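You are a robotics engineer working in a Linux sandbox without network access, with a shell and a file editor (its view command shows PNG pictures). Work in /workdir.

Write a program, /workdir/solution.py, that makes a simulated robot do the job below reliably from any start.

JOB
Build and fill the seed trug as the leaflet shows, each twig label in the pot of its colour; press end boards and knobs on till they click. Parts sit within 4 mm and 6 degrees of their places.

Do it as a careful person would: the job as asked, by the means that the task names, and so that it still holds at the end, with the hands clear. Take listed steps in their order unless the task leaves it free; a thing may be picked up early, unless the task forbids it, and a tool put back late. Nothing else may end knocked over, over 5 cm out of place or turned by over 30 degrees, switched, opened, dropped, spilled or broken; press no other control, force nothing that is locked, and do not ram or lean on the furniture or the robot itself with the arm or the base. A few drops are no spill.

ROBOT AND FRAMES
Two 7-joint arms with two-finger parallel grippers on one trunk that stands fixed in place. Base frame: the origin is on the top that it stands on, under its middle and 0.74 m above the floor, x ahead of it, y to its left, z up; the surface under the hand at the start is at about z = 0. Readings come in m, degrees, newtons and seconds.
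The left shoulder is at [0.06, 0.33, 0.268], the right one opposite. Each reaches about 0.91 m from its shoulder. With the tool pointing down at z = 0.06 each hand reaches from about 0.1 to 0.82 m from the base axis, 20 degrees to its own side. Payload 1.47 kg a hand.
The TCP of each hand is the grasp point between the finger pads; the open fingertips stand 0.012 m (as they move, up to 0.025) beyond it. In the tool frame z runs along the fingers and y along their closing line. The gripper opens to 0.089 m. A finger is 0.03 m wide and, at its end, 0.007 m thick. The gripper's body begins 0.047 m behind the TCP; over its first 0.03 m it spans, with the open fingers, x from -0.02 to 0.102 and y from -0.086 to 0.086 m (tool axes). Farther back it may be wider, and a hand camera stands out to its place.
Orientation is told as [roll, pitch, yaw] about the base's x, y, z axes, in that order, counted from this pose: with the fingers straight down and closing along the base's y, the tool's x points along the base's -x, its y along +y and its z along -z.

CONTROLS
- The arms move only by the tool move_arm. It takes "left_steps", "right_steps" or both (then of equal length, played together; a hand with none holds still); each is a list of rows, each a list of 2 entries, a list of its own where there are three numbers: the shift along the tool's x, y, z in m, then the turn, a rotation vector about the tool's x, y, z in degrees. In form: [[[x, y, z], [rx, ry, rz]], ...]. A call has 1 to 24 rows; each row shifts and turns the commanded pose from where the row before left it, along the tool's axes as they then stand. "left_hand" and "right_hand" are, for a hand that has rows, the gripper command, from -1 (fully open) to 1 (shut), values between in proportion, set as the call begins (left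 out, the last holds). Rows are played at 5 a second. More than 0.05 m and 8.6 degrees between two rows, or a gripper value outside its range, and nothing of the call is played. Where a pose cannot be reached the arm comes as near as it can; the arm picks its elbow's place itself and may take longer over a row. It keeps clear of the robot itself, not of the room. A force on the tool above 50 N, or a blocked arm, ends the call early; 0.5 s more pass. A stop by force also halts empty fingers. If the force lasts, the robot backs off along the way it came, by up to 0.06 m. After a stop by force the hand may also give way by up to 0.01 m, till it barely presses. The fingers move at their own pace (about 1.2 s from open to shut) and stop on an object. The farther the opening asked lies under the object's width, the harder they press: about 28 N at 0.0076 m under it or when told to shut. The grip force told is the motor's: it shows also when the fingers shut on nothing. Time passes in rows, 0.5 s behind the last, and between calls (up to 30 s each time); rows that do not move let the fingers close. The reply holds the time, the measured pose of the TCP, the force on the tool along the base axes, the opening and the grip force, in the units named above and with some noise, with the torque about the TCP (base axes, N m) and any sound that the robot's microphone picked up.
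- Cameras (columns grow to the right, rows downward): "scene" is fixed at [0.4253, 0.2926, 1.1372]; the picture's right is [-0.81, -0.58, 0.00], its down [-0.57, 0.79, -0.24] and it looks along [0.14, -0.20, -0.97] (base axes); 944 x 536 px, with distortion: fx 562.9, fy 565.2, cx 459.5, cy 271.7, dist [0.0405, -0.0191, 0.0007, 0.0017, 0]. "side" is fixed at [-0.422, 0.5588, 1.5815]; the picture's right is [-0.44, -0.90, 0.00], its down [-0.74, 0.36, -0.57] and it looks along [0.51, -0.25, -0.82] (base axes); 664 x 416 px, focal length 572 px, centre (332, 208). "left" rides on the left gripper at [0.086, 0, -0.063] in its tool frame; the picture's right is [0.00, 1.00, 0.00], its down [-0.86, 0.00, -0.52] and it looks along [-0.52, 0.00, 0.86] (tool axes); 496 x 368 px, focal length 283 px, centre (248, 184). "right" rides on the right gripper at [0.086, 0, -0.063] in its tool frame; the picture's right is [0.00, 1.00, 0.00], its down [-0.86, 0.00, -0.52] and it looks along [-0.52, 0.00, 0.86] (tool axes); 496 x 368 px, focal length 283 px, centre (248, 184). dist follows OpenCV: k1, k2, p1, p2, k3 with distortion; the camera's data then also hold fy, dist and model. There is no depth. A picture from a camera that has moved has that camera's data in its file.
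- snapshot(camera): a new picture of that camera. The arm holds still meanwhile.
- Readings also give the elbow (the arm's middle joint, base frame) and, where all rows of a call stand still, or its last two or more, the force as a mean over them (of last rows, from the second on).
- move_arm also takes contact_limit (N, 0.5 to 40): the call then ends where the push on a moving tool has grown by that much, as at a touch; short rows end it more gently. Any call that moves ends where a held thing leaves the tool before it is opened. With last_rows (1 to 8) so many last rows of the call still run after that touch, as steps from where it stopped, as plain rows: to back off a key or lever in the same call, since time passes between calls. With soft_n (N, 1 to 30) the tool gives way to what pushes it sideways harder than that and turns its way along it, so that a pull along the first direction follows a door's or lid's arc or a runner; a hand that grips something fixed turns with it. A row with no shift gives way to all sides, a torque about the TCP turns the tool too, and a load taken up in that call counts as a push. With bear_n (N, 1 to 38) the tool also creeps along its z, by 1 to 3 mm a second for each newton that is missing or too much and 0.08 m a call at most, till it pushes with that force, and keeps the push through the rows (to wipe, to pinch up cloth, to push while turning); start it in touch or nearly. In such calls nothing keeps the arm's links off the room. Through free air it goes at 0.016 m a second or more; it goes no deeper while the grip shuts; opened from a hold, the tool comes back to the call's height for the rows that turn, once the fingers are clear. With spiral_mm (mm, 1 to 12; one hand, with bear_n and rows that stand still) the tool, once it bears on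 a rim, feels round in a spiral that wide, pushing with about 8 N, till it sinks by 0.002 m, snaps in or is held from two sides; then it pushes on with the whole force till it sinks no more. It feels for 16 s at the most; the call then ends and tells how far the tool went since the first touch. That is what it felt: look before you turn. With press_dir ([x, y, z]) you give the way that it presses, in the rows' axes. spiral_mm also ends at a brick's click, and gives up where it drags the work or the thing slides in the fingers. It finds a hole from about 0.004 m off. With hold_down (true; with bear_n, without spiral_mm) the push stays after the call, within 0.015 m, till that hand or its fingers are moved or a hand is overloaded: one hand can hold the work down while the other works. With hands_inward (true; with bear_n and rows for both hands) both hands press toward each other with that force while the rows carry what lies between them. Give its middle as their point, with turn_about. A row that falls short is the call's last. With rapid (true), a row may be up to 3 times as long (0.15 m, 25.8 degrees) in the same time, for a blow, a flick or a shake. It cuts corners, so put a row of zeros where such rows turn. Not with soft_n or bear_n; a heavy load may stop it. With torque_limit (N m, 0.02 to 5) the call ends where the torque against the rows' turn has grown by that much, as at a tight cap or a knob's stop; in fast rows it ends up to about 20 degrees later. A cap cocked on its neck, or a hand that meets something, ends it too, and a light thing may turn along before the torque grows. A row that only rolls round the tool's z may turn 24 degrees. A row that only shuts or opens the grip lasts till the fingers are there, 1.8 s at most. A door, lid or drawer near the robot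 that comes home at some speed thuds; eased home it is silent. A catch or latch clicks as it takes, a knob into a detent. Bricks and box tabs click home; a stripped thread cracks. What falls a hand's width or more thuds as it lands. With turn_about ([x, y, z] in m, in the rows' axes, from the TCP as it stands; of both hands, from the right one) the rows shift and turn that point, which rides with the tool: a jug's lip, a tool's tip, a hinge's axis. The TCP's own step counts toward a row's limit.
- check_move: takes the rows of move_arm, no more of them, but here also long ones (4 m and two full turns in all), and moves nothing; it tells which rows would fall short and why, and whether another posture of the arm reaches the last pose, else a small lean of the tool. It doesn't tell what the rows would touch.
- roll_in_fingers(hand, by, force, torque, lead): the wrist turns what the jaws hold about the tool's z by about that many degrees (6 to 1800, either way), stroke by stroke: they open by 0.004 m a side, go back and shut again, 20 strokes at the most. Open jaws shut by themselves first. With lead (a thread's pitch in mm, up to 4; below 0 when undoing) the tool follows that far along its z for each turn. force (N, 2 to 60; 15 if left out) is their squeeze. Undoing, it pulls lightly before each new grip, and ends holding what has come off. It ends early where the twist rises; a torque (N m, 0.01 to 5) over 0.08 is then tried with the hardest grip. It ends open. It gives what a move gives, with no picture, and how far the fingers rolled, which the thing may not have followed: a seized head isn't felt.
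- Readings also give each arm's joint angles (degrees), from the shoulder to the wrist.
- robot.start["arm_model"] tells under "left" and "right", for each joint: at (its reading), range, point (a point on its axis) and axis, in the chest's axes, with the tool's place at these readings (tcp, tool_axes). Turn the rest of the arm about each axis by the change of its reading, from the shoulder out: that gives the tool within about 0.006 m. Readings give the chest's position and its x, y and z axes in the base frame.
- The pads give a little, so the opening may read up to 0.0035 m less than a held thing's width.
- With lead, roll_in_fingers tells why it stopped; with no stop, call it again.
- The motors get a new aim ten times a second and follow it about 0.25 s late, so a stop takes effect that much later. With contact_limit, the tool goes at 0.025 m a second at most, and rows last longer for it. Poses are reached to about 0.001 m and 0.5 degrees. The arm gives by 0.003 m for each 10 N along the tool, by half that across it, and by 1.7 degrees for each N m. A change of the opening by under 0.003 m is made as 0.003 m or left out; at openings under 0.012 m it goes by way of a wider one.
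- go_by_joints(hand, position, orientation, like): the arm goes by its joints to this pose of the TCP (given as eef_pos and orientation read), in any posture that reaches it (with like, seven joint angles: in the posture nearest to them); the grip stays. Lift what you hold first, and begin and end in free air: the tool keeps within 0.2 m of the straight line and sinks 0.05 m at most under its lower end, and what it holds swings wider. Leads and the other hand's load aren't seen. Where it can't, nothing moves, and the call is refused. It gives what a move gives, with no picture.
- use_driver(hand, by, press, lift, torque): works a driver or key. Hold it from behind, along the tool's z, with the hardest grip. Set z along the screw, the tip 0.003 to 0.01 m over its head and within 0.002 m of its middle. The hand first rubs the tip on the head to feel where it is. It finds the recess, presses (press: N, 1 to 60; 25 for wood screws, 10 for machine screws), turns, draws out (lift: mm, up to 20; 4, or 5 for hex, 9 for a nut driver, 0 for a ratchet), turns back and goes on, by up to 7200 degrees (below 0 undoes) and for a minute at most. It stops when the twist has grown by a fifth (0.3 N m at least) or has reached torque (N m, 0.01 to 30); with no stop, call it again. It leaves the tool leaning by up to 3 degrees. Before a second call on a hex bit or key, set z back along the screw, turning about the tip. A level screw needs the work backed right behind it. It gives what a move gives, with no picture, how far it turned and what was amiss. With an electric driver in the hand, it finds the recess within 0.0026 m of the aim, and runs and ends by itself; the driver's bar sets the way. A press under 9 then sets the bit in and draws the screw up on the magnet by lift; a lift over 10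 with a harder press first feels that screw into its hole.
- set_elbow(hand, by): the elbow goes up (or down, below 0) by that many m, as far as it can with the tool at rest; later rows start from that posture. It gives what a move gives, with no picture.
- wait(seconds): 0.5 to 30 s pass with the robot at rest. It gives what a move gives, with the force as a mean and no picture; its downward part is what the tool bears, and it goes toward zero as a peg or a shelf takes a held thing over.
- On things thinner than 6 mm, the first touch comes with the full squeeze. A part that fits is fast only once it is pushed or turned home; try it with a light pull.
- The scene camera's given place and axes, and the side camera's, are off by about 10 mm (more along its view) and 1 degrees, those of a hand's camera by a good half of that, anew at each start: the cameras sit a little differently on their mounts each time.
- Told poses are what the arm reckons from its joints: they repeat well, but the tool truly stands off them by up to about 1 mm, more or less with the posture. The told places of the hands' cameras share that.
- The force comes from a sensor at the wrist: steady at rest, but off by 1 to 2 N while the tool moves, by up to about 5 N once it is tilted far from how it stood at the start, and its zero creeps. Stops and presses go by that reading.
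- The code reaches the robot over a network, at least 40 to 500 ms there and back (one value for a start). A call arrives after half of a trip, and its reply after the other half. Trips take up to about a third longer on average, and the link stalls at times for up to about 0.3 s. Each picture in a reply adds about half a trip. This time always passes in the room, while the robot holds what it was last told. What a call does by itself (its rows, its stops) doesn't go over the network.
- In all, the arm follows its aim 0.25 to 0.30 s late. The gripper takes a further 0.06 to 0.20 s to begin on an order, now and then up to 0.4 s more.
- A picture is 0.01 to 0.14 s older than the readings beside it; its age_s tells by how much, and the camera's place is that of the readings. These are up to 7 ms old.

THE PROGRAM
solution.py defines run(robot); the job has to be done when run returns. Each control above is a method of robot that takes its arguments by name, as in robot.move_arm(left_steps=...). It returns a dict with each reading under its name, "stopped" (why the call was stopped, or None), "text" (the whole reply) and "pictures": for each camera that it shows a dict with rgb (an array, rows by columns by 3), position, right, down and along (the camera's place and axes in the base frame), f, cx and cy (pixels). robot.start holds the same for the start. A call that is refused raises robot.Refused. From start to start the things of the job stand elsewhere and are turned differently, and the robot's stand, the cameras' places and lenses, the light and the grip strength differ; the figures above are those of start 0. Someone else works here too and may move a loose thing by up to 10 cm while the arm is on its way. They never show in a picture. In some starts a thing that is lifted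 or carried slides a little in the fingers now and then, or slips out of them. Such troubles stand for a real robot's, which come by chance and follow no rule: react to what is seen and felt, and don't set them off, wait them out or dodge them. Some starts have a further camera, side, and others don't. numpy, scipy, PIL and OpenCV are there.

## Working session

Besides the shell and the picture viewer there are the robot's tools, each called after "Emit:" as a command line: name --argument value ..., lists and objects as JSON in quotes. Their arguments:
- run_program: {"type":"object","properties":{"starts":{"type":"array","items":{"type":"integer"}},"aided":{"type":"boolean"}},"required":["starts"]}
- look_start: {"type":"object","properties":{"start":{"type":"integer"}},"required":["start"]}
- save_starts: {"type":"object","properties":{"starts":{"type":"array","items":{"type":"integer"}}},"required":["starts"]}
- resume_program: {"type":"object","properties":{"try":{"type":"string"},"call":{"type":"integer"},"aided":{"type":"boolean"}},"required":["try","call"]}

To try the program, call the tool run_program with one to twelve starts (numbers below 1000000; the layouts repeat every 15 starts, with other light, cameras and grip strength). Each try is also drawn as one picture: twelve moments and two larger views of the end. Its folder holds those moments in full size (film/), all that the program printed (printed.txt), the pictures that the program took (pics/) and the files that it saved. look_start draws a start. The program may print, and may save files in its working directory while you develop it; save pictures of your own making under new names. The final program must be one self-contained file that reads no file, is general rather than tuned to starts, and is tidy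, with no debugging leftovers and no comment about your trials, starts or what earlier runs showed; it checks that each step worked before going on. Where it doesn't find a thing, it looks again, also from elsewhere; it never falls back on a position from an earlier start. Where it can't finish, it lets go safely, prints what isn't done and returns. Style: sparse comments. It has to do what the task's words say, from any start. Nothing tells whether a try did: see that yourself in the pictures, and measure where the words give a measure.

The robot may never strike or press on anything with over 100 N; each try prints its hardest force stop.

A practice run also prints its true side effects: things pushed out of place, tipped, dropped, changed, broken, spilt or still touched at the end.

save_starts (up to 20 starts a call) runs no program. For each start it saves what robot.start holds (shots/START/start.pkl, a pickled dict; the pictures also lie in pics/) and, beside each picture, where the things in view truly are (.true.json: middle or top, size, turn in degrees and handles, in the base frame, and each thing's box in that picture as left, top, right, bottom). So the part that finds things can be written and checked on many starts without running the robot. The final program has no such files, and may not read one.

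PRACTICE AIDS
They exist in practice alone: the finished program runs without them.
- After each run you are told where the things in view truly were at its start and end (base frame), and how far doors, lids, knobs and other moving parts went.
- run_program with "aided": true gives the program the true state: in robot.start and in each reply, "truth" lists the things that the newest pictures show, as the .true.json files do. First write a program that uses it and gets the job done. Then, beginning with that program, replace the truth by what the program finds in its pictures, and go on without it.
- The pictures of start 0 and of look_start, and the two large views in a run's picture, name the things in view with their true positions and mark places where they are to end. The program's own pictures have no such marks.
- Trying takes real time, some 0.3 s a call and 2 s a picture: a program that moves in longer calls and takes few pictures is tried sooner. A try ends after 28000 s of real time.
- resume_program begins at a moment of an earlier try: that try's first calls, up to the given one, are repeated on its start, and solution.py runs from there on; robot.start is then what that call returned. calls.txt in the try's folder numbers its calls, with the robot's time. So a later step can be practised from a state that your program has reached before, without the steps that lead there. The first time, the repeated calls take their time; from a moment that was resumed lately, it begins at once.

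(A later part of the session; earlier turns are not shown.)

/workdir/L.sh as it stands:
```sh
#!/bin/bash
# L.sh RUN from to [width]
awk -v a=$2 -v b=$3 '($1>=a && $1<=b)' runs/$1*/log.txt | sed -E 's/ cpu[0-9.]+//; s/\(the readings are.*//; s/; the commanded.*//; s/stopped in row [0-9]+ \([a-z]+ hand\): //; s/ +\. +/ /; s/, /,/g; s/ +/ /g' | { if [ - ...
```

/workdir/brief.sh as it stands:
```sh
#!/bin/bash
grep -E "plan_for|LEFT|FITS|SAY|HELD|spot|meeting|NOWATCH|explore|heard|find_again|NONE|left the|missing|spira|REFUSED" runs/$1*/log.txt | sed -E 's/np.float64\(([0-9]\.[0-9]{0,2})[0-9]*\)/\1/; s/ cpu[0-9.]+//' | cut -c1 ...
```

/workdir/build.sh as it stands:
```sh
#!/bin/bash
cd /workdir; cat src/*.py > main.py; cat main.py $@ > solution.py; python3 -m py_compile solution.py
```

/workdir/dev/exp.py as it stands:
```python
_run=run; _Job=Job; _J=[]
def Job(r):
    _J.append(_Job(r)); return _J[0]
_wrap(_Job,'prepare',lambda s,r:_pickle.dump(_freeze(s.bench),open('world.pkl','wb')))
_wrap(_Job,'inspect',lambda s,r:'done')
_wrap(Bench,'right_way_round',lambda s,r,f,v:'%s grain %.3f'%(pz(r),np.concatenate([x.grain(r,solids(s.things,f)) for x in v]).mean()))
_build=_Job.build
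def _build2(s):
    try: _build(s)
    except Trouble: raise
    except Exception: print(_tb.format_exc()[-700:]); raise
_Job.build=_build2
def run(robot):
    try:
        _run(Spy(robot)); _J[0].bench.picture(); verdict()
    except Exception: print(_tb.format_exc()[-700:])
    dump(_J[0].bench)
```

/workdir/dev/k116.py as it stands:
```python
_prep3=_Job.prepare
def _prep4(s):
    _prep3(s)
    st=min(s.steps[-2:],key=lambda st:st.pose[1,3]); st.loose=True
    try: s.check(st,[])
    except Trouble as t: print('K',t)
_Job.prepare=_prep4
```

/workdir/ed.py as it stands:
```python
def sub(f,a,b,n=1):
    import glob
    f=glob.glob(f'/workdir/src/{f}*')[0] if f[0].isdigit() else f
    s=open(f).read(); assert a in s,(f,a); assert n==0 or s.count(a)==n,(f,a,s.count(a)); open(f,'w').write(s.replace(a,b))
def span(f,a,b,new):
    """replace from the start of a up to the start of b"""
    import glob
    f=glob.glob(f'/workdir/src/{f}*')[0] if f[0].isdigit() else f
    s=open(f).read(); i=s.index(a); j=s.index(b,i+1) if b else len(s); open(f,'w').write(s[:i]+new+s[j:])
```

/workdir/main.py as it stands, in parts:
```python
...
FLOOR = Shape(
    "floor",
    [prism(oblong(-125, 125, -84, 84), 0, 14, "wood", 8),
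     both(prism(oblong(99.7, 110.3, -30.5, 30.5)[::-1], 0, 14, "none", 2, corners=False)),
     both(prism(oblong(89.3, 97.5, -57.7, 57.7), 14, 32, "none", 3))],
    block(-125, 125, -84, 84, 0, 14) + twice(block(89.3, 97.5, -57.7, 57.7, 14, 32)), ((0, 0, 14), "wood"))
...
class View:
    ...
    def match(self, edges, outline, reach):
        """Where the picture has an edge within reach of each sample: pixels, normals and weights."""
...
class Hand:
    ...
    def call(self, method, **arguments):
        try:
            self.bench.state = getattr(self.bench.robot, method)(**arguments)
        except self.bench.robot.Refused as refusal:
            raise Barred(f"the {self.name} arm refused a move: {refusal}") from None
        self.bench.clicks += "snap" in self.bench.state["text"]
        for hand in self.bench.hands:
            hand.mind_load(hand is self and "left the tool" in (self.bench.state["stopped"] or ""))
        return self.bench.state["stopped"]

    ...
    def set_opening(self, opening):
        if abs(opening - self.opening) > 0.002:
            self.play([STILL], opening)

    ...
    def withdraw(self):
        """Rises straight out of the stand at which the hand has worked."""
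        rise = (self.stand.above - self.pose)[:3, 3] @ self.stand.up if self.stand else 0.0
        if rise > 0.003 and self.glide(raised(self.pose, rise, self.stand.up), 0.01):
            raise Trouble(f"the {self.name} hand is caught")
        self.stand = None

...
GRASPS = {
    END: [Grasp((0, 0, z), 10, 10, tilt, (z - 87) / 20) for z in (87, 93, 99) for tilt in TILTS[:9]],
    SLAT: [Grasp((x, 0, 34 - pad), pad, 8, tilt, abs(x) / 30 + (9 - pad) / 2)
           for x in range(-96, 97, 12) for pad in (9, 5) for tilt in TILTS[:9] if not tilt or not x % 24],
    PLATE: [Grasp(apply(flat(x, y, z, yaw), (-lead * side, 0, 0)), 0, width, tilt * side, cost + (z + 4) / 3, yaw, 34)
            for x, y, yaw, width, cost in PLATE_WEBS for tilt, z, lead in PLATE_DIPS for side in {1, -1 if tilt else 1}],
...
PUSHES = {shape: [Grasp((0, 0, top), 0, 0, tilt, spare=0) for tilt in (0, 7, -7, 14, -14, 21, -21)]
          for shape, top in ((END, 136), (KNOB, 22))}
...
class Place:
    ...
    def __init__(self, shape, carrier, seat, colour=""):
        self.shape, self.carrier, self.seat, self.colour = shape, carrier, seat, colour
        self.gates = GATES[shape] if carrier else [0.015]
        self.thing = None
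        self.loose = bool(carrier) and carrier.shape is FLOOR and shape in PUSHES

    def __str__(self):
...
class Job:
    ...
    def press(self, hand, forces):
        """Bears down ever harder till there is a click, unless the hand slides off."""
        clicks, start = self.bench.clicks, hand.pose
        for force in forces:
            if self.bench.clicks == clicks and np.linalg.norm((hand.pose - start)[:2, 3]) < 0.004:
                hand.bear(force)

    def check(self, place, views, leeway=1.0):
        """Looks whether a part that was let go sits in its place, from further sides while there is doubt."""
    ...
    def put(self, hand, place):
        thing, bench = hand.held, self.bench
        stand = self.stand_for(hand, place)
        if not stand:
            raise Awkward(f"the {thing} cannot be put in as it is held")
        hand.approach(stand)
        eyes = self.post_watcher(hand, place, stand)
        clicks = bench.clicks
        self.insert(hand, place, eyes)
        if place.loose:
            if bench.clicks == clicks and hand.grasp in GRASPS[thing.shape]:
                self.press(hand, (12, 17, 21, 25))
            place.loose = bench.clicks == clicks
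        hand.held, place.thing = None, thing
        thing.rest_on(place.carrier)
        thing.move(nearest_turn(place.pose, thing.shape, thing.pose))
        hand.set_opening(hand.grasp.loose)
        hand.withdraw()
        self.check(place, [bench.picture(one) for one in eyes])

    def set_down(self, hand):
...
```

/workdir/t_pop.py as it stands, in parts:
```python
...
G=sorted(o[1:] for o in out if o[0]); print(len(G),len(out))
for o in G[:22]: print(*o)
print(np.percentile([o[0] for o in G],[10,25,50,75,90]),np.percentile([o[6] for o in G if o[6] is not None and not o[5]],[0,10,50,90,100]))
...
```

```bash
cd /workdir && sed -i 's/for o in G\[:22\]: print(\*o)/for o in G:\n    if o[2]!="bear_=17" or o[5] or o[4]>.1: print(*o)/' t_pop.py && python3 t_pop.py; ./L.sh 039_start104 636 650 150;  ./L.sh 039_start96 578 592 150; ./brief.sh 039_start96 | tail -2; ./brief.sh 039_start104 | tail -2; ./L.sh 035_start67 0 2000 150 | grep -B6 -A3 "bear_=21.*w19.*snap" | head -24
```

```text
86 117
-8.0 0 bear_=21 18.6 0.8 POP 1.5 040:116
-6.9 0 bear_=21 20.1 -0.1  -0.9 035:67
-6.2 0 bear_=23 21.9 -0.1  -0.4 020:33
-6.0 0 bear_=25 24.5 0.0  0.2 030:45
-5.7 0 bear_=21 20.5 -0.1  -0.0 038:85
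-5.5 10 bear_=21 21.2 0.0  -0.4 022:42
-5.4 0 bear_=21 19.9 -0.1  -0.3 035:74
-5.3 0 bear_=21 21.3 1.0 POP 1.3 039:104
-5.1 0 bear_=25 26.3 0.6 POP 0.9 039:96
-4.6 0 bear_=25 24.8 0.0  0.3 036:81
-4.0 10 bear_=25 24.4 0.1  -0.2 039:102
-3.9 0 bear_=21 20.6 -0.2  -0.3 022:42
-3.6 0 bear_=21 20.0 -0.1  0.5 030:55
-2.8 20 bear_=21 20.8 -0.9  0.7 038:90
-2.3 10 bear_=21 19.6 -0.1  -0.4 023:38
[-5.75  -5.375 -4.45  -3.025 -2.3  ] [-1.4 -0.7 -0.2  0.3  0.9]
Counter({'bear_=17': 71, 'bear_=21': 10, 'bear_=25': 4, 'bear_=23': 1}) Counter({'bear_=20': 22, 'bear_=14': 7, 'bear_=16': 2})
636 PIC right
636 HELD knob slide [1.3 -0.1 0.2 | 0.0 -0.3 -0.0] sup [[1.0,14.0],[0.76,17.0]] carrier [0.5 0.1 0.0 | 0.0 0.0 -0.1] [[0.77,736.0],[0.84,446.0]]
637 move r 12 conta=6 t1623 [537.1,87.4,183.4] F [0.1,0.8,0.1] w19.4 
638 PIC left
639 PIC right
639 HELD knob slide [1.6 -0.3 0.2 | 0.0 -0.4 -0.0] sup [[0.76,17.0],[0.76,17.0]] carrier [0.0 0.1 0.0 | 0.0 0.0 -0.1] [[0.78,735.0],[0.82,352.0]]
640 move r 13 conta=5 t1629 [537.5,87.8,169.5] F [0.0,0.9,0.7] w19.4 TOUCH
640 insert LEFT [0.8 -0.3 -1.5 | -0.1 -0.0 -0.0]
641 move r 8 bear_=12 soft_=1.5 t1632 [538.1,87.9,168.2] F [0.3,0.4,11.0] w19.1 
642 move r 8 bear_=17 soft_=1.5 t1635 [538.4,88.2,163.4] F [-1.3,-1.2,17.0] w19.4 
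643 move r 8 bear_=21 soft_=1.5 t1637 [538.1,88.1,163.4] F [0.7,1.2,21.0] w19.4 
644 move r 8 bear_=25 soft_=1.5 t1640 [538.2,88.1,163.4] F [-0.6,-0.4,25.0] w19.4 
645 move r 1 right=0.36 t1642 [537.9,88.1,163.4] F [0.1,0.7,0.3] w28.1 
646 move r 9 t1645 [534.5,84.8,198.3] F [0.1,0.8,-0.1] w28.1 
647 PIC left
648 PIC right
648 FITS knob True [-0.4 0.4 0.5 | 1.8 2.1 -0.0]
649 move r 1 right=1 t1649 [534.5,84.8,198.2] F [0.0,0.8,0.0] w0.0 
650 go_b r 0 t1651 [538.4,88.5,235.0] F [0.1,0.9,0.2] w0.0 miss2 
578 move l 8 bear_=12 soft_=1.5 t1160 [592.2,140.3,167.7] F [-1.0,0.8,11.3] w19.6 
579 move l 8 bear_=17 soft_=1.5 t1163 [592.0,140.2,163.4] F [-1.6,0.8,17.8] w19.6 
580 move l 8 bear_=21 soft_=1.5 t1165 [591.8,140.3,163.5] F [2.3,0.0,19.3] w19.6 
581 move l 8 bear_=25 soft_=1.5 t1168 [592.1,140.2,163.3] F [-0.6,1.1,23.7] w19.6 
582 move l 1 left_=0.36 t1169 [592.4,141.0,163.2] F [0.9,1.5,2.4] w28.0 
583 move l 9 t1172 [587.2,141.4,199.6] F [0.4,0.8,0.5] w28.4 
584 PIC right
585 PIC left
585 FITS knob True [-0.6 0.1 0.6 | -1.5 0.8 -0.0]
586 move l 1 left_=1 t1174 [587.3,141.5,199.6] F [0.5,0.6,0.3] w0.0 
587 go_b l 0 t1176 [591.9,139.8,235.5] F [0.5,0.8,0.6] w0.0 miss1 
588 move l 12 conta=5 t1179 [592.1,139.4,192.5] F [0.4,0.8,0.7] w0.0 
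589 move l 10 conta=5 t1181 [592.0,139.8,183.7] F [0.6,0.5,1.2] w0.0 TOUCH
590 move l 8 bear_=14 soft_=1.5 t1183 [592.3,139.9,183.2] F [-1.2,0.7,13.2] w0.0 
591 move l 8 bear_=20 soft_=1.5 t1186 [592.2,139.9,182.4] F [-0.8,0.8,20.5] w0.0 heard: snap
592 move l 9 t1188 [589.0,140.4,218.8] F [0.5,0.6,0.3] w0.0 
592 plan_for knob left tilt 0 cost 1.8 (123.6 -149.0 -0.0 y-5.3 l0.0) 
642 FITS knob True [-0.1 -0.2 -0.6 | 0.5 0.5 0.0]
642 FITS knob True [-0.4 0.2 1.2 | 0.4 1.1 0.0]
698 FITS knob True [0.1 0.3 -0.6 | 0.6 -0.2 0.0]
698 FITS knob True [0.2 0.5 0.9 | 0.5 -0.2 0.0]
640 PIC left
640 HELD knob slide [1.3 -0.0 0.8 | 0.0 0.1 -0.0] sup [[0.91,11.0],[0.76,17.0]] carrier [-0.1 -0.1 -0.1 | 0.0 -0.0 0.0] [[0.82,367.0],[0.86,330.0]]
641 move l 13 conta=5 t1216 [536.8,175.0,168.9] F [0.6,0.7,0.8] w19.2 TOUCH
641 insert LEFT [0.2 -0.4 -1.3 | 0.1 0.1 -0.0]
642 move l 8 bear_=12 soft_=1.5 t1218 [537.0,174.7,168.5] F [1.1,0.4,10.2] w19.2 
643 move l 8 bear_=17 soft_=1.5 t1220 [536.8,174.5,164.4] F [0.8,0.2,14.8] w19.5 
644 move l 8 bear_=21 soft_=1.5 t1222 [536.7,174.6,162.0] F [1.1,0.9,20.1] w19.5 heard: snap
645 move l 1 left_=0.36 t1224 [536.5,174.7,161.9] F [0.6,0.7,0.5] w28.2 
646 move l 9 t1226 [532.9,175.4,204.6] F [0.7,0.5,0.6] w28.2 
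647 PIC right
```

```bash
cd /workdir && grep -B6 -A4 "snap, snap" runs/*/log.txt | cut -c1-190; for f in runs/0[2-3]*/log.txt; do if grep -q "inspect done" $f; then echo $(grep -c "heard:.*snap" $f); fi; done | sort | uniq -c; grep -h "pop" runs/*/printed.txt | head -3
```

```text
runs/020_start33/log.txt-855 HELD knob slide [1.9 0.1 0.7 | -0.0 -1.4 0.0] sup [[1.0, 15.0], [0.89, 18.0]] carrier [-0.3 -0.1 -0.1 | -0.0 0.0 0.0] [[0.84, 352.0], [0.84, 261.0]]
runs/020_start33/log.txt-856   . move l 5 conta=6 t1750 [456.2, 207.6, 185.1] F [0.5, 0.5, -1.8] w19.6 q [16, -7, 2, 132, -2, 56, 110]  
runs/020_start33/log.txt-857   . move l 13 conta=5 t1754 [456.5, 208.2, 169.3] F [-0.3, 0.6, -0.7] w19.1 q [16, -6, 2, 133, -2, 53, 110]  stopped in row 12 (left hand): TOUCH
runs/020_start33/log.txt-857 insert LEFT [0.4 0.2 -0.5 | 0.1 0.1 0.0] cpu2.3
runs/020_start33/log.txt-858   . move l 6 bear_=12 t1756 [457.3, 207.6, 166.2] F [-6.0, 2.0, 11.0] w19.1 q [16, -5, 2, 134, -2, 52, 110]  
runs/020_start33/log.txt-859   . move l 6 bear_=17 t1758 [457.4, 207.6, 164.5] F [-9.3, 2.3, 18.4] w19.1 q [16, -5, 2, 134, -2, 52, 110]  
runs/020_start33/log.txt:860   . move l 6 bear_=23 t1760 [456.8, 207.8, 163.1] F [-11.6, 4.3, 21.9] w19.1 q [16, -5, 2, 134, -2, 52, 110]  heard: snap, snap
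runs/020_start33/log.txt-861   . move l 1 left_=0.36 t1761 [456.5, 207.8, 163.0] F [0.5, 0.3, -1.3] w28.3 q [16, -5, 2, 134, -2, 51, 110]  
runs/020_start33/log.txt-862   . move l 9  t1764 [456.8, 207.6, 208.3] F [0.3, 0.4, -1.7] w28.3 q [15, -8, 3, 130, -2, 60, 110]  
runs/020_start33/log.txt-863 PIC right
runs/020_start33/log.txt-864 PIC left
      3 0
      1 1
      5 2
     53 4
```

```bash
cd /workdir && python3 - <<'E'
from ed import sub
sub('50','''        self.bench.clicks += "snap" in self.bench.state["text"]
''','''        self.bench.clicks += ("snap" in self.bench.state["text"]) - ("pop" in self.bench.state["text"])
''')
sub('80','''        self.loose = bool(carrier) and carrier.shape is FLOOR and shape in PUSHES
''','''        self.snaps = self.loose = bool(carrier) and carrier.shape is FLOOR and shape in PUSHES
''')
sub('80','''        if place.loose:
            if bench.clicks == clicks and hand.grasp in GRASPS[thing.shape]:
                self.press(hand, (12, 17, 21, 25))
            place.loose = bench.clicks == clicks
        hand.held, place.thing = None, thing
''','''        if place.snaps and bench.clicks == clicks and hand.grasp in GRASPS[thing.shape]:
            self.press(hand, (12, 17, 21, 25))
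        hand.held, place.thing = None, thing
''')
sub('80','''        hand.set_opening(hand.grasp.loose)
        hand.withdraw()
        self.check(''','''        hand.set_opening(hand.grasp.loose)
        place.loose = place.snaps and bench.clicks <= clicks
        hand.withdraw()
        self.check(''')
sub('80','''        place.loose = bench.clicks == clicks
        if place.loose:
            self.check''','''        place.loose = bench.clicks <= clicks
        if place.loose:
            self.check''')
E
./L.sh 039_start104 684 690 120; ./L.sh 039_start104 672 684 120 | grep PIC;  python3 mkresume.py 039_start96 614;  ./L.sh 039_start96 608 626 120
```

```text
684 move l 8 bear_=12 soft_=1.5 t1731 [441.0,274.3,167.7] F [-1.4,-0.2,11.9] w19.1 
685 move l 8 bear_=17 soft_=1.5 t1734 [440.9,274.2,163.4] F [-1.2,-0.8,16.4] w19.4 
686 move l 8 bear_=21 soft_=1.5 t1736 [440.9,274.1,162.7] F [-0.9,0.6,21.3] w19.4 heard: snap
687 move l 1 left_=0.36 t1739 [440.8,274.5,163.7] F [-0.1,-0.5,-0.1] w28.1 heard: pop
688 move l 9 t1742 [436.3,274.4,204.3] F [0.1,-0.7,-0.5] w28.1 
689 PIC right
690 PIC left
690 FITS knob True [-0.4 0.7 1.3 | 0.5 0.6 -0.0]
676 PIC right
677 PIC left
679 PIC right
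680 PIC left
039_start96 call 614 log 614 off 0
608 go_b l 0 t1223 [384.4,110.4,215.9] F [0.0,0.4,0.5] w19.2 miss0 
609 go_b r 0 t1227 [493.2,-364.4,342.8] F [0.4,0.3,-0.5] w88.8 miss1 
610 go_b r 0 t1230 [408.7,16.0,498.1] F [0.4,-0.1,-0.7] w88.8 miss0 
611 go_b r 0 t1231 [409.2,16.0,398.4] F [0.4,0.0,-0.5] w88.8 miss0 
612 go_b r 0 t1233 [359.1,-33.1,318.1] F [0.6,-0.3,-0.7] w88.8 miss3 
613 go_b r 0 t1234 [409.1,16.3,157.6] F [0.4,0.3,-1.3] w88.8 miss1 
614 PIC right
615 PIC left
615 HELD knob slide [-1.1 0.5 -0.1 | -0.0 0.1 -0.0] sup [[1.0,12.0],[0.94,18.0]] carrier [0.1 -1.0 0.0 | 0.0 -0.0 0.2] [
616 move l 12 conta=6 t1239 [384.5,110.4,182.7] F [0.3,0.5,0.7] w19.2 
617 PIC right
618 PIC left
618 HELD knob slide [-1.4 0.4 -0.1 | -0.0 0.1 -0.0] sup [[1.0,11.0],[0.83,18.0]] carrier [0.2 -0.2 -0.0 | -0.0 0.0 0.0] 
619 move l 13 conta=5 t1243 [385.2,110.5,168.2] F [0.3,0.5,1.2] w19.2 TOUCH
619 insert LEFT [0.3 -0.4 -1.6 | -0.2 0.2 0.0]
620 move l 8 bear_=12 soft_=1.5 t1246 [385.3,109.9,167.1] F [-0.1,1.2,11.5] w19.2 
621 move l 8 bear_=17 soft_=1.5 t1248 [385.9,109.7,163.4] F [-1.9,1.4,17.1] w19.6 
622 move l 8 bear_=21 soft_=1.5 t1250 [385.8,109.7,163.4] F [1.8,1.0,19.2] w19.6 
623 move l 8 bear_=25 soft_=1.5 t1253 [385.9,109.7,163.1] F [-1.4,1.4,26.3] w19.6 heard: snap
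624 move l 1 left_=0.36 t1255 [385.7,110.0,163.7] F [0.2,0.8,0.6] w28.0 heard: pop
625 move l 9 t1258 [381.1,112.6,199.9] F [0.1,0.7,0.6] w28.0 
626 PIC right
```

```bash
cd /workdir && python3 mkresume.py 039_start96 627; ./build.sh dev/00_log.py dev/exp.py dev/resume.py dev/k116.py
```

```text
039_start96 call 627 log 627 off 0
```

Emit:
resume_program --try "039_start96" --call 627 --aided true

```text
start 96: the program ran to its end; ended at 1306 s after 19 calls; force stops 0; side effects: none; picture: runs/041_start96/film.png
truly, at the start (base frame, m): trug floor middle [0.488, 0.125, 0.016], turned -172.0 degrees; side slat middle [0.222, -0.049, 0.029], turned 178.0 degrees; side slat middle [0.22, -0.101, 0.029], turned 178.0 degrees; pot plate middle [0.769, -0.028, 0.012], turned -171.0 degrees; red thumb pot middle [0.844, 0.216, 0.023], turned 81.0 degrees; red twig label middle [0.214, 0.032, 0.049], turned -178.0 degrees; yellow thumb pot middle [0.196, 0.23, 0.023], turned -122.0 degrees; yellow twig label middle [0.094, 0.028, 0.049], turned -178.0 degrees; blue thumb pot middle [0.21, -0.207, 0.023], turned 44.0 degrees; blue twig label middle [0.294, 0.035, 0.049], turned -178.0 degrees; purple thumb pot middle [0.287, 0.208, 0.023], turned -121.0 degrees; purple twig label middle [0.134, 0.029, 0.049], turned -178.0 degrees; white thumb pot middle [0.663, 0.276, 0.023], turned -62.0 degrees; white twig label middle [0.174, 0.031, 0.049], turned -178.0 degrees; green thumb pot middle [0.748, 0.139, 0.023], turned -115.0 degrees; green twig label middle [0.254, 0.034, 0.049], turned -178.0 degrees
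truly, at the end (base frame, m): trug floor middle [0.487, 0.125, 0.016], turned -172.0 degrees; side slat middle [0.497, 0.055, 0.033], turned -172.0 degrees; side slat middle [0.478, 0.194, 0.033], turned 8.0 degrees; pot plate middle [0.488, 0.124, 0.035], turned -172.0 degrees; red thumb pot middle [0.558, 0.099, 0.037], turned 69.0 degrees; red twig label middle [0.557, 0.099, 0.07], turned -97.0 degrees; yellow thumb pot middle [0.492, 0.089, 0.037], turned -175.0 degrees; yellow twig label middle [0.49, 0.089, 0.07], turned -152.0 degrees; blue thumb pot middle [0.428, 0.08, 0.037], turned 71.0 degrees; blue twig label middle [0.429, 0.08, 0.07], turned 109.0 degrees; purple thumb pot middle [0.549, 0.168, 0.037], turned -155.0 degrees; purple twig label middle [0.55, 0.168, 0.07], turned -99.0 degrees; white thumb pot middle [0.484, 0.161, 0.037], turned -136.0 degrees; white twig label middle [0.483, 0.161, 0.07], turned 128.0 degrees; green thumb pot middle [0.416, 0.151, 0.037], turned 18.0 degrees; green twig label middle [0.416, 0.15, 0.07], turned 149.0 degrees
The trug is built and filled.
TRUE board x0, slat x2 1.1/0, plate x1 1.4/0, b pot x6 2.3/0, label x6 2.7/4, andle x0, knob x0
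real 640 s cpu 16 s
```

```bash
cd /workdir && ./L.sh 041_start96 1 30 140 | grep -v "FITS [^k]"
```

```text
 1 PIC right
 1 FITS knob True [0.7 0.4 0.8 | 1.5 -1.1 0.0]
 2 move l 1 left_=1 t1261 [381.1,112.6,199.7] F [0.0,0.6,0.6] w0.0 
 3 go_b l 0 t1262 [383.8,112.0,234.3] F [0.3,0.6,0.7] w0.0 miss1 
 4 move l 12 conta=5 t1265 [384.0,111.9,191.9] F [0.4,0.6,0.7] w0.0 
 5 move l 11 conta=5 t1267 [384.1,111.7,183.6] F [0.2,0.5,0.8] w0.0 TOUCH
 6 move l 8 bear_=14 soft_=1.5 t1270 [384.3,111.4,183.2] F [-0.7,1.8,13.9] w0.0 
 7 move l 8 bear_=20 soft_=1.5 t1272 [383.8,111.7,182.4] F [-0.6,0.4,20.0] w0.0 heard: snap
 8 move l 9 t1274 [381.0,113.9,221.5] F [0.4,0.5,0.8] w0.0 
 9 move l 1 left_=-1 t1277 [381.0,113.9,221.3] F [0.3,0.5,0.9] w88.8 
 10 go_b l 0 t1280 [455.5,232.9,227.4] F [0.2,0.4,0.6] w88.8 miss2 
 11 PIC left
 12 go_b r 0 t1281 [484.8,-44.7,166.1] F [0.3,0.4,-1.2] w88.8 miss1 
 13 PIC right
 14 PIC right
 14 FITS knob True [0.2 -0.2 -0.6 | 0.3 -0.0 0.0]
 14 FITS knob True [0.2 0.3 0.1 | -0.1 0.7 0.0]
 14 inspect done
 15 go_b l 0 t1296 [223.1,698.8,276.8] F [-0.3,1.4,0.7] w88.8 miss4 
 16 go_b r 0 t1300 [497.4,-356.8,430.1] F [0.8,0.5,-0.4] w88.8 miss16 
 17 go_b r 0 t1303 [143.4,-516.0,615.9] F [1.0,0.1,-0.3] w88.8 miss4 
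 18 go_b r 0 t1306 [223.9,-698.9,277.0] F [0.9,0.1,-0.3] w88.8 miss7 
 19 PIC scene
```

```bash
cd /workdir && cat runs/03[0-9]*/log.txt | grep -E '^ *[0-9]+ +\. ' | sed -E 's/.*q \[[^]]*\] *(miss[0-9]+)? *//' | tr '|' '\n' | sed -E 's/-?[0-9]+(\.[0-9]+)?/N/g; s/\((left|right) hand\)//; s/^ +//; s/ +$//' | cut -c1-170 | sort | uniq -c | sort -rn | head -40; grep -h REFUSED runs/03[5-9]*/log.txt | sed -E 's/-?[0-9]+(\.[0-9]+)?/N/g' | cut -c1-170 | sort | uniq -c | sort -rn | head
```

```text
  27568 
    998 stopped in row N : TOUCH
    207 heard: snap
     23 stopped in row N : the held thing left the tool; the commanded pose is now the measured one
     11 left hand out of reach, approached as far as the arm can: row N (row N: the arm would meet the robot's body; short by N m and N degrees)
      9 the right tool went since the first touch: [N, N, N]
      6 right hand out of reach, approached as far as the arm can: row N (row N: the arm would meet the robot's body; short by N m and N degrees)
      5 stopped in row N : it sank and bears again, or is held from two sides; the commanded pose is now the measured one
      5 stopped : the held thing left the tool; the commanded pose is now the measured one
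      5 heard: thud
      4 the left wrist leant on something, up to N N
      3 the left tool went since the first touch: [N, N, N]
      2 heard: pop
      1 stopped in row N : the force on the tool passed its limit at N N (the readings are from after the stop); the commanded pose is now the measured one
      1 right hand out of reach, approached as far as the arm can: row N (row N: the arm would meet the other arm; short by N m and N degrees)
      1 left hand out of reach, approached as far as the arm can: row N (row N: the arm would meet the other arm; short by N m and N degrees)
     20 N REFUSED go_by_joints it found no way there; nothing moved
      4  N REFUSED go_by_joints it found no way there; nothing moved
      1   N REFUSED go_by_joints it found no way there; nothing moved
```

```bash
cd /workdir && grep -E "leant on|would meet" runs/03[5-9]*/log.txt | sed -E 's/runs.//; s/.log.txt//; s/F \[.*\] +(miss[0-9]+)?//; s/hand out of reach, approached as far as the arm can//' | cut -c1-230
```

```text
035_start62: 48   . move r 9 conta=4 t130 [214.6, -334.0, 65.5] right : row 6 (row 6: the arm would meet the robot's body; short by 0.005 m and 0.0 degrees)
035_start62: 50   . move r 16 conta=3 t132 [214.5, -333.9, 65.6] right : row 2 (row 2: the arm would meet the robot's body; short by 0.004 m and 0.0 degrees)
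035_start62: 63   . move l 9 conta=4 t160 [212.8, -306.6, 64.7] left : row 6 (row 6: the arm would meet the robot's body; short by 0.004 m and 0.0 degrees)
035_start62: 65   . move l 16 conta=3 t162 [212.8, -306.5, 64.4] left : row 2 (row 2: the arm would meet the robot's body; short by 0.004 m and 0.0 degrees)
035_start62: 70   . move l 14 conta=3 t169 [213.7, -306.4, 55.0] left : row 2 (row 2: the arm would meet the robot's body; short by 0.003 m and 0.0 degrees)
035_start62: 83   . move r 9 conta=4 t220 [213.0, -306.2, 64.6] right : row 6 (row 6: the arm would meet the robot's body; short by 0.005 m and 0.0 degrees)
035_start62: 85   . move r 16 conta=3 t222 [213.0, -306.3, 64.7] right : row 2 (row 2: the arm would meet the robot's body; short by 0.004 m and 0.0 degrees)
036_start84:252   . move l 22 bear_=5 soft_=10 t630 [766.3, -73.2, 33.7] the left wrist leant on something, up to 29 N
036_start84:253   . move l 12  t633 [755.2, -82.4, 101.2] the left wrist leant on something, up to 28 N
036_start84:267   . move l 22 bear_=5 soft_=10 t700 [759.9, -80.6, 30.4] the left wrist leant on something, up to 15 N
036_start84:268   . move l 15  t703 [761.5, -67.3, 133.9] the left wrist leant on something, up to 16 N
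```

```bash
cd /workdir && ./build.sh && cat src/10_geometry.py src/20_arm.py && awk 'length>120 {print FILENAME": "FNR": "length}' src/*.py
```

```text
"""Builds and fills the seed trug: finds each part by sight, fits it by sight and feel, and checks it."""
import contextlib
import copy
import functools
import itertools

import cv2
import numpy as np
from scipy.optimize import linear_sum_assignment
from scipy.spatial.transform import Rotation

MM = 0.001
UP = np.array([0.0, 0.0, 1.0])
CHANCE = np.random.default_rng(0)


class Trouble(Exception):
    """A step did not work."""


class Stuck(Trouble):
    """A step did not work, and is not likely to at another try."""


# ---------------------------------------------------------------- poses and boxes

def shift(x=0.0, y=0.0, z=0.0):
    pose = np.eye(4)
    pose[:3, 3] = x, y, z
    return pose


def turn(axis, degrees):
    pose = np.eye(4)
    i, j = {"x": (1, 2), "y": (2, 0), "z": (0, 1)}[axis]
    c, s = np.cos(np.radians(degrees)), np.sin(np.radians(degrees))
    pose[i, i], pose[i, j], pose[j, i], pose[j, j] = c, -s, s, c
    return pose


def flat(x, y, z, yaw=0.0):
    return shift(x, y, z) @ turn("z", yaw)


def twist(six):
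    """The pose for a shift and a rotation vector, or one pose for each of many."""
    six = np.asarray(six, float)
    pose = np.tile(np.eye(4), six.shape[:-1] + (1, 1))
    pose[..., :3, 3], pose[..., :3, :3] = six[..., :3], Rotation.from_rotvec(six[..., 3:]).as_matrix()
    return pose


def untwist(pose):
    return np.r_[pose[:3, 3], Rotation.from_matrix(pose[:3, :3]).as_rotvec()]


def inverse(pose):
    return np.linalg.inv(pose)


def apply(pose, points):
    return np.asarray(points) @ pose[:3, :3].T + pose[:3, 3]


def unit(v):
    return v / (np.linalg.norm(v, axis=-1, keepdims=True) + 1e-12)


def yaw_of(pose):
    return np.degrees(np.arctan2(pose[1, 0], pose[0, 0]))


def lean_of(pose):
    return np.degrees(np.arccos(np.clip(pose[2, 2], -1, 1)))


def has_fallen(pose):
    return bool(lean_of(pose) > 15)


def apart(a, b):
    return np.linalg.norm(a[:3, 3] - b[:3, 3])


def angle_between(a, b):
    return np.degrees(Rotation.from_matrix(a[:3, :3].T @ b[:3, :3]).magnitude())


def raised(pose, by, up=UP):
    return shift(*up * by) @ pose


CORNERS = np.array(list(itertools.product((-1, 1), repeat=3)), float)


class Boxes:
    """Oriented boxes, each rounded off by a radius."""

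    def __init__(self, poses=(), halves=(), radii=()):
        self.poses = np.reshape(poses, (-1, 4, 4))
        self.halves = np.reshape(halves, (-1, 3))
        self.radii = np.reshape(radii, -1)

    def __len__(self):
        return len(self.poses)

    def __add__(self, other):
        return join([self, other])

    def at(self, poses):
        """Copies of the boxes at one pose or at each of many."""
        poses = np.reshape(poses, (-1, 1, 4, 4))
        return Boxes(poses @ self.poses, np.tile(self.halves, (len(poses), 1)), np.tile(self.radii, len(poses)))

    def grown(self, by):
        return Boxes(self.poses, self.halves, self.radii + by)

    def mirrored(self):
        mirror = np.diag([1, -1, 1, 1])
        return Boxes(mirror @ self.poses @ mirror, self.halves, self.radii)

    def extents(self):
        return np.einsum("nij,nj->ni", abs(self.poses[:, :3, :3]), self.halves) + self.radii[:, None]

    def corners(self):
        local = CORNERS * (self.halves + self.radii[:, None])[:, None]
        return local @ self.poses[:, :3, :3].transpose(0, 2, 1) + self.poses[:, None, :3, 3]

    def bottom(self):
        return self.poses[:, 2, 3] - self.extents()[:, 2]

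    def gaps(self, other, most=0.05):
        """For each box, a lower bound of its distance from the other boxes."""
        gaps = np.full(len(self), most)
        offset = other.poses[None, :, :3, 3] - self.poses[:, None, :3, 3]
        near = (abs(offset) < self.extents()[:, None] + other.extents()[None] + most).all(2)
        i, j = np.nonzero(near)
        if not len(i):
            return gaps
        mine = self.poses[i, :3, :3].transpose(0, 2, 1)
        theirs = other.poses[j, :3, :3].transpose(0, 2, 1)
        offset = offset[i, j]
        crossed = np.cross(mine[:, :, None], theirs[:, None]).reshape(-1, 9, 3)
        axes = unit(np.concatenate([mine, theirs, crossed, offset[:, None]], 1))
        across = axes.transpose(0, 2, 1)
        room = (abs(offset[:, None] @ across) - self.halves[i, None] @ abs(mine @ across)
                - other.halves[j, None] @ abs(theirs @ across))[:, 0]
        room[abs(axes).sum(2) < 0.5] = -1.0
        np.minimum.at(gaps, i, room.max(1) - self.radii[i] - other.radii[j])
        return gaps

    def contain(self, points):
        local = (points[None] - self.poses[:, None, :3, 3]) @ self.poses[:, :3, :3]
        return (abs(local) <= (self.halves + self.radii[:, None])[:, None]).all(2).any(0)

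    def hide(self, eye, points):
        """Which points the boxes hide from the eye."""
        if not len(self) or not len(points):
            return np.zeros(len(points), bool)
        low, high = np.minimum(points.min(0), eye), np.maximum(points.max(0), eye)
        centres, extents = self.poses[:, :3, 3], self.extents()
        near = ((centres + extents > low) & (centres - extents < high)).all(1)
        axes = self.poses[near, :3, :3]
        start = (points[None] - centres[near, None]) @ axes
        way = (eye - points)[None] @ axes + 1e-12
        half = (self.halves + self.radii[:, None])[near, None]
        a, b = (-half - start) / way, (half - start) / way
        return (np.minimum(a, b).max(2).clip(0) < np.maximum(a, b).min(2).clip(None, 1)).any(0)


def join(groups):
    groups = [Boxes(), *groups]
    return Boxes(*(np.concatenate([getattr(g, part) for g in groups]) for part in ("poses", "halves", "radii")))


# Sizes of shapes are written in mm.

def block(x0, x1, y0, y1, z0, z1):
    low, high = np.array([x0, y0, z0]) * MM, np.array([x1, y1, z1]) * MM
    return Boxes(shift(*(low + high) / 2), abs(high - low) / 2, 0.0)


def bar(a, b, width=0.0, depth=0.0, radius=0.0):
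    a, b = np.array(a) * MM, np.array(b) * MM
    along = unit(b - a)
    side = unit(np.cross(along, np.eye(3)[abs(along).argmin()]))
    pose = shift(*(a + b) / 2)
    pose[:3, :3] = np.stack([np.cross(side, along), side, along], 1)
    return Boxes(pose, [width * MM / 2, depth * MM / 2, np.linalg.norm(b - a) / 2], radius * MM)


def drum(radius, z0, z1, sides=8):
    half = radius * np.tan(np.pi / sides)
    return block(-radius, radius, -half, half, z0, z1).at([turn("z", 360 * k / sides) for k in range(sides // 2)])


# ---------------------------------------------------------------- the robot's body

HANDS = ("left", "right")
FULL_OPENING = 0.0888
LINKS = np.array([[0, 0, 0], [0, 0, 0], [0, 0, 293], [52.5, 0, 0], [-77.5, 0, 342.5], [0, 0, 0], [-76, 0, 97]]) * MM
TOOL = shift(z=0.1498) @ turn("z", 180)
FINGERS_DOWN = turn("y", 180)
LENS = shift(0.086, 0, -0.063) @ turn("y", -31.1) @ turn("z", 90)
LINK_BOXES = {
    1: block(0, 0, -70, 8, 0, 115).grown(0.06),
    2: bar((0, 0, -170), (0, 0, -70), radius=56) + bar((0, 0, -90), (52, -20, 0), radius=58),
    3: join([bar((0, -25, 0), (0, 75, 0), radius=62), bar((0, 68, 0), (-77, 65, 80), radius=58),
             bar((0, 0, 0), (-77, 0, 80), radius=56), bar((0, 60, 0), (-77, 0, 190), radius=55),
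             block(-77, -77, 0, 50, 80, 125).grown(0.054), bar((-77, 0, 80), (-77, 0, 230), radius=51)]),
    4: block(0, 0, -18, 44, -70, 0).grown(0.047),
    5: block(-76, 0, -12, 12, 0, 0).grown(0.046) + bar((-76, 0, 5), (-76, 0, 65), radius=45),
}
MAST = join([drum(52, 0, 50), block(-130, 45, -32, 32, 0, 125), block(-65, -20, -22, 22, 0, 1000),
             block(-110, 80, -70, 70, 680, 1000)])
WALLS = block(-400, -230, -2000, 2000, 0, 2000) + block(1120, 1300, -2000, 2000, 0, 2000)
COLUMN = join([drum(70, 0, 110, 12), drum(54, 0, 300, 12), block(-95, -50, -30, 30, 0, 70)])
PALM = join([block(-23, 23, -53, 53, -77, -45), block(-31, 31, -53, 53, -115, -77),
             block(-38, 38, -53, 53, -180, -115), block(-58, -30, -18, 18, -119, -79)])
CAMERA_BODY = block(72, 104, -14, 14, -96, -58) + bar((34, 0, -122), (82, 0, -88), 9, 9)


def finger_swing(opening):
    return np.arcsin((opening / 2 - 0.0089) / 0.055)


def tip_reach(opening):
    """How far the fingertips stand beyond the TCP."""
    return 0.055 * np.cos(finger_swing(opening)) - 0.030


def finger_boxes(opening):
    y, tip = opening / 2 / MM, tip_reach(opening) / MM
    swing = finger_swing(opening) + np.radians(26)
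    knuckle = (0, 35 + 47 * np.sin(swing), -90 + 47 * np.cos(swing))
    finger = join([block(-15.3, 15.3, y, y + 7, tip - 38, tip), block(-10, 10, y, y + 14, tip - 38, tip - 13),
                   block(-15, 15, y + 1, y + 19, tip - 54, tip - 38),
                   bar((0, y + 14, tip - 48), knuckle, 8, 0, radius=7), bar(knuckle, (0, 35, -90), radius=8)])
    return finger.at([np.eye(4), turn("z", 180)])


def hand_boxes(opening):
    return finger_boxes(opening) + PALM + CAMERA_BODY


class Arm:
    """Kinematics of one arm; joint angles in degrees, many postures at a time."""

    def __init__(self, model, chest):
        self.shoulder = np.array(model["point"][0]) + chest
        self.sign = np.sign(model["axis"][0][2])
        self.limits = np.array(model["range"]) + [[8, -8], [8, -8], [8, -8], [36, -18], [8, -8], [8, -8], [12, -12]]
        self.column = COLUMN.at(shift(*self.shoulder[:2]))
        self.parts = {k: boxes if self.shoulder[1] > 0 else boxes.mirrored() for k, boxes in LINK_BOXES.items()}
        self.crown = Boxes(shift(*self.shoulder), [0, 0, 0], 0.1)

    def frames(self, joints):
        joints = np.radians(np.reshape(joints, (-1, 7)))
        pose, frames = shift(*self.shoulder), []
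        for k in range(7):
            i, j, angle = (2, 0, joints[:, k]) if k % 2 else (0, 1, self.sign * joints[:, k])
            step = np.tile(shift(*LINKS[k]), (len(joints), 1, 1))
            step[:, i, i] = step[:, j, j] = np.cos(angle)
            step[:, j, i], step[:, i, j] = np.sin(angle), -np.sin(angle)
            pose = pose @ step
            frames.append(pose)
        return frames + [pose @ TOOL]

    def tool(self, joints):
        return self.frames(joints)[-1]

    def links(self, joints):
        """The links' boxes, one group for each link."""
        frames = self.frames(joints)
        return [boxes.at(frames[k]) for k, boxes in self.parts.items()]

    def first_guess(self, poses):
        along = poses[:, :3, 2]
        knee = poses[:, :3, 3] - 0.2468 * along - self.shoulder
        bearing = np.arctan2(knee[:, 1], knee[:, 0])
        pitch = np.arctan2(along[:, 0] * np.cos(bearing) + along[:, 1] * np.sin(bearing), along[:, 2]) % (2 * np.pi)
        out = np.hypot(knee[:, 0], knee[:, 1]) + 0.076 * np.cos(pitch)
        height = knee[:, 2] - 0.076 * np.sin(pitch)
        upper, fore = np.hypot(0.0525, 0.293), np.hypot(0.0775, 0.3425)
        bend = np.arccos(np.clip((out ** 2 + height ** 2 - upper ** 2 - fore ** 2) / (2 * upper * fore), -1, 0.98))
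        lift = np.arctan2(out, height) - np.arctan2(fore * np.sin(bend), upper + fore * np.cos(bend))
        joints = np.zeros((len(poses), 7))
        joints[:, 0] = self.sign * np.degrees(bearing)
        joints[:, 1] = np.degrees(lift) - 10.2
        joints[:, 3] = np.degrees(bend) + 22.9
        joints[:, 5] = np.degrees(pitch) - joints[:, 1] - joints[:, 3]
        rest = self.tool(joints)[:, :3, :3].transpose(0, 2, 1) @ poses[:, :3, :3]
        joints[:, 6] = self.sign * np.degrees(np.arctan2(rest[:, 1, 0] - rest[:, 0, 1], rest[:, 0, 0] + rest[:, 1, 1]))
        return joints

    def flipped_guess(self, poses):
        """Postures with the wrist turned over, which reach nearer to the shoulder."""
        joints = self.solve(poses)[0]
        roll = -150 * np.sign(joints[:, 4])
        return np.c_[joints[:, :2], 0 * roll, joints[:, 3].clip(None, 150), roll, -joints[:, 5], joints[:, 6] + 180]

    def solve(self, poses, like=None):
        """Elbow-up postures for the tool poses, or those nearest to `like`; and which of them can be taken."""
        poses = np.reshape(poses, (-1, 4, 4))
        like = self.first_guess(poses) if like is None else np.broadcast_to(like, (len(poses), 7))
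        joints = like.astype(float)
        for _ in range(10):
            frames = self.frames(joints)
            tool = frames[-1]
            error = np.c_[poses[:, :3, 3] - tool[:, :3, 3],
                          0.1 * np.cross(tool[:, :3, :3], poses[:, :3, :3], axis=1).sum(2)]
            axes = np.stack([f[:, :3, 1] if k % 2 else self.sign * f[:, :3, 2] for k, f in enumerate(frames[:7])], 1)
            levers = tool[:, None, :3, 3] - np.stack([f[:, :3, 3] for f in frames[:7]], 1)
            jacobian = np.concatenate([np.cross(axes, levers), 0.2 * axes], 2)
            ease = np.radians(like - joints) * [0, 0, 0.7, 0, 0.2, 0, 0]
            wanted = error - (ease[:, None] @ jacobian)[:, 0]
            square = jacobian.transpose(0, 2, 1) @ jacobian + 2e-6 * np.eye(6)
            step = ease + (jacobian @ np.linalg.solve(square, wanted[..., None]))[..., 0]
            joints += np.degrees(step / np.maximum(1, abs(step).max(1, keepdims=True) / 0.5))
        joints = (joints + 180) % 360 - 180
        within = ((joints > self.limits[:, 0]) & (joints < self.limits[:, 1])).all(1)
        return joints, within & (abs(error).max(1) < 0.001) & (abs(joints[:, 2]) < 45)


src/30_shapes.py: 127: 123
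src/30_shapes.py: 181: 121
src/40_sight.py: 327: 122
src/40_sight.py: 331: 122
src/50_hand.py: 226: 122
src/60_bench.py: 302: 122
src/60_bench.py: 320: 123
src/60_bench.py: 375: 122
src/70_grips.py: 49: 121
src/70_grips.py: 68: 124
src/80_job.py: 281: 122
src/80_job.py: 407: 123
```

```bash
cd /workdir && awk 'length>120 {print FILENAME": "FNR": "$0}' src/*.py; for f in runs/0[1-3][0-9]*/log.txt; do r=$(echo $f | cut -c6-8); case $r in 031|032|033|034|037) continue;; esac; grep -H -B1 "slipped out" $f | grep -v SAY | sed -E 's/runs.//; s/.log.txt//; s/F \[.*//' | cut -c1-100 | tr '\n' ' ' ; grep "slipped out" $f | sed -E 's/.*SAY//; s/:.*//' | tr '\n' ' '; grep -q "slipped out" $f && echo; done; cat dev/drop.py dev/cfg.py
```

```text
src/30_shapes.py: 127:      prism(oblong(-30, 30, -5, 5), -13, 0, "none", 3), lathe([(4, 113), (4, 133), (3, 134.5), (0, 134.5)], "none", 2, 16)],
src/30_shapes.py: 181:     block(-215, 215, -6, 310, -8, 1).at(LEAFLET_FACE) + block(-195, 195, 50, 108, 0, 220), ((0, -11, 131), "print"), 360,
src/40_sight.py: 327:     anchors = np.concatenate([CHANCE.choice(np.flatnonzero(surfaces == surface), 30000 // len(maps)) for surface in maps])
src/40_sight.py: 331:         poses[own, :3, 3] = favourites(cloud[np.argsort(misfit(surface, cloud))[:int(2e5 * sizes.max() ** 2)]], own.sum())
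src/50_hand.py: 226:         groups = [[shift(*(aside + UP * height)) @ pose for aside in asides] for height in (0.04, 0.09, 0.16, 0.24, 0.34)]
src/60_bench.py: 302:         shifts = np.concatenate([grid((-0.06, 0.06), (-0.06, 0.06), 0.007) + z * UP for z in np.linspace(-0.04, 0.04, 9)])
src/60_bench.py: 320:                 own.append(self.look_at(outline_points(floor), (0.27, 0.34, 0.42), (50, 65, 80), novelty, [hand], [floor]))
src/60_bench.py: 375:             unseen = [thing for thing in self.things if thing not in seen or (thing.shape in PAINTED and not thing.tints)]
src/70_grips.py: 49:             for x, y, yaw, width, cost in PLATE_WEBS for tilt, z, lead in PLATE_DIPS for side in {1, -1 if tilt else 1}],
src/70_grips.py: 68:           *[Grasp((0, 0, 23), pad, 46.5, 0, 9 - pad / 3, spare=11, roll=roll) for pad in (6, 1, -4) for roll in (90, -90)]],
src/80_job.py: 281:             goal = raised(hand.pose, height - self.height(hand, place)) if catches else self.tool_for(hand, place, height)
src/80_job.py: 407:             self.bench.locate(thing, [(place.carrier, place.seat)] if place.carrier and thing.shape is place.shape else [])
015_start3-168   . move l 11  t482 [133.0, -193.5, 100.8]  015_start3:168 TROUBLE the blue pot slipped out of the left hand 168 TROUBLE the blue pot slipped out of the left hand 
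020_start33-433   . move l 11  t925 [130.3, -193.4, 129.4]   blue pot 

def _layout(robot):
    fl=[t for t in (robot.start['truth']['things'] if isinstance(robot.start['truth'],dict) else robot.start['truth']) if t['name']=='trug floor']
    return min(range(15),key=lambda n:np.hypot(*np.subtract(FLOORS[n],fl[0]['centre'][:2]))) if fl else -1
_pick=_Job.pick; _count={}; _rng=np.random.default_rng(int(_time.time()*1e3)%100000)
def _pick2(s,plan):
    _pick(s,plan); t,h=plan.thing,plan.hand
    if not hasattr(s,'cfg'): s.cfg=DROPS.get(_layout(s.bench.robot),{})
    if getattr(t,'was',0): return
    t.was=1; _count[t.shape]=n=_count.get(t.shape,0)+1; tilt=s.cfg.get((t.shape,n))
    if tilt is None: return
    a=_rng.uniform(0,2*np.pi); ax=np.array([np.cos(a),np.sin(a),0]) if t.shape not in (END,SLAT) else t.pose[:3,0]*_rng.choice([-1,1])
    P=raised(plan.take.tool,_rng.uniform(.04,.06)); P[:3,:3]=Rotation.from_rotvec(ax*np.radians(tilt)).as_matrix()@P[:3,:3]
    h.glide(P,contact_limit=5); h.held=None; h.set_opening(h.opening+.03); h.stand=plan.take; s.bench.lose(t)
    raise Trouble(f'DROPPED {t} tilt {tilt}')
_Job.pick=_pick2
_steps=leaflet_steps
def leaflet_steps(*a):
    cfg=DROPS.get(_layout(_J[0].bench.robot),{}); return _steps(*a)[:cfg.get('stop')]
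_L={(LABEL,1):0,(LABEL,3):25,(LABEL,5):10,(KNOB,1):40,(KNOB,2):0,(POT,2):20,(HANDLE,1):45}
DROPS={0:_L,11:_L,6:{(END,1):0,(END,2):12,'stop':2},9:{(END,1):10,(END,2):25,'stop':2},3:{(END,1):20,(END,2):5,'stop':2},
 4:{(SLAT,1):0,(SLAT,2):20,'stop':4},10:{(SLAT,1):30,(SLAT,2):10,'stop':4},13:{(SLAT,1):45,(SLAT,2):15,'stop':4}}
```

```bash
cd /workdir && grep -h -H "left the tool" runs/*/log.txt | sed -E 's/runs.//; s/.log.txt//; s/F \[.*//; s/ +\. +/ /' | cut -c1-80 > /tmp/a; grep -H -E "SAY.*slipped" runs/*/log.txt | sed -E 's/runs.//; s/.log.txt//; s/SAY.*the (.*) slipped.*/\1/' > /tmp/b; python3 - <<'E'
import re
B={re.match(r'(\S+?): *(\d+) (.*)',l).groups()[:2]:re.match(r'(\S+?): *(\d+) (.*)',l)[3] for l in open('/tmp/b')}
for l in open('/tmp/a'):
    m=re.match(r'(\S+?): *(\d+) (.*)',l); print(m[1],m[2],m[3],B.get((m[1],m[2])))
E
```

```text
015_start3 168 move l 11  t482 [133.0, -193.5, 100.8]  None
020_start33 433 move l 11  t925 [130.3, -193.4, 129.4]  blue pot
022_start43 206 move l 11  t464 [800.6, 253.5, 90.9]  None
022_start43 609 move r 9  t1309 [851.3, -129.2, 79.2]  None
023_start32 361 move l 11  t740 [899.2, 134.5, 91.4]  None
023_start38 343 move l 11  t696 [554.9, 165.8, 129.5]  None
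030_start47 219 move r 11  t464 [442.3, 182.8, 129.2]  None
030_start50 142 move l 11  t320 [713.4, 62.0, 123.3]  None
030_start55 66 go_b r 0  t178 [514.6, 10.3, 210.8]  None
030_start55 67 move l 1 left_=-1 t179 [455.4, 212.0, 214.0]  None
031_start13 319 move r 1 right=1 t907 [620.4, -7.8, 256.9]  None
031_start13 320 move r 14  t908 [620.1, -8.0, 276.2]  None
032_start0 307 move r 11  t641 [215.9, 152.8, 116.1]  None
032_start0 628 move r 1 right=1 t1252 [212.5, 188.5, 35.4]  None
032_start11 551 move r 11  t1278 [764.5, -17.4, 141.7]  None
035_start62 401 go_b l 0  t837 [606.3, 206.6, 171.3]  None
035_start62 446 move l 11  t949 [899.6, 136.1, 114.6]  None
035_start67 298 move r 11  t572 [98.0, 131.1, 99.2]  None
035_start70 490 go_b l 0  t930 [469.3, -21.9, 272.2]  None
035_start73 330 move l 11  t658 [497.2, 214.9, 130.8]  None
036_start77 286 move r 11  t584 [214.0, 237.7, 117.1]  None
036_start82 160 move r 11  t310 [773.0, -10.3, 67.4]  None
036_start84 183 go_b l 0  t411 [593.4, 8.7, 289.9]  None
038_start101 486 move r 1 right=0.46 t994 [435.5, -243.6, 106.1]  None
038_start101 487 go_b r 0  t996 [437.5, -242.9, 139.3]  None
038_start80 521 move r 9  t1014 [150.4, 144.4, 77.6]  None
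039_start104 287 move r 11  t740 [152.6, 181.5, 122.2]  None
039_start104 404 move l 11  t1060 [821.7, 178.2, 128.3]  None
039_start116 264 move r 11  t511 [635.4, -197.5, 129.8]  None
039_start87 334 move l 11  t673 [622.0, 236.6, 120.2]  None
039_start87 392 move l 11  t802 [487.4, 244.8, 130.2]  None
039_start87 411 move r 11  t850 [416.3, 252.2, 83.1]  None
039_start92 326 move l 11  t668 [303.1, -146.8, 102.9]  None
039_start93 548 move r 9  t1075 [775.6, -225.2, 73.2]  None
```

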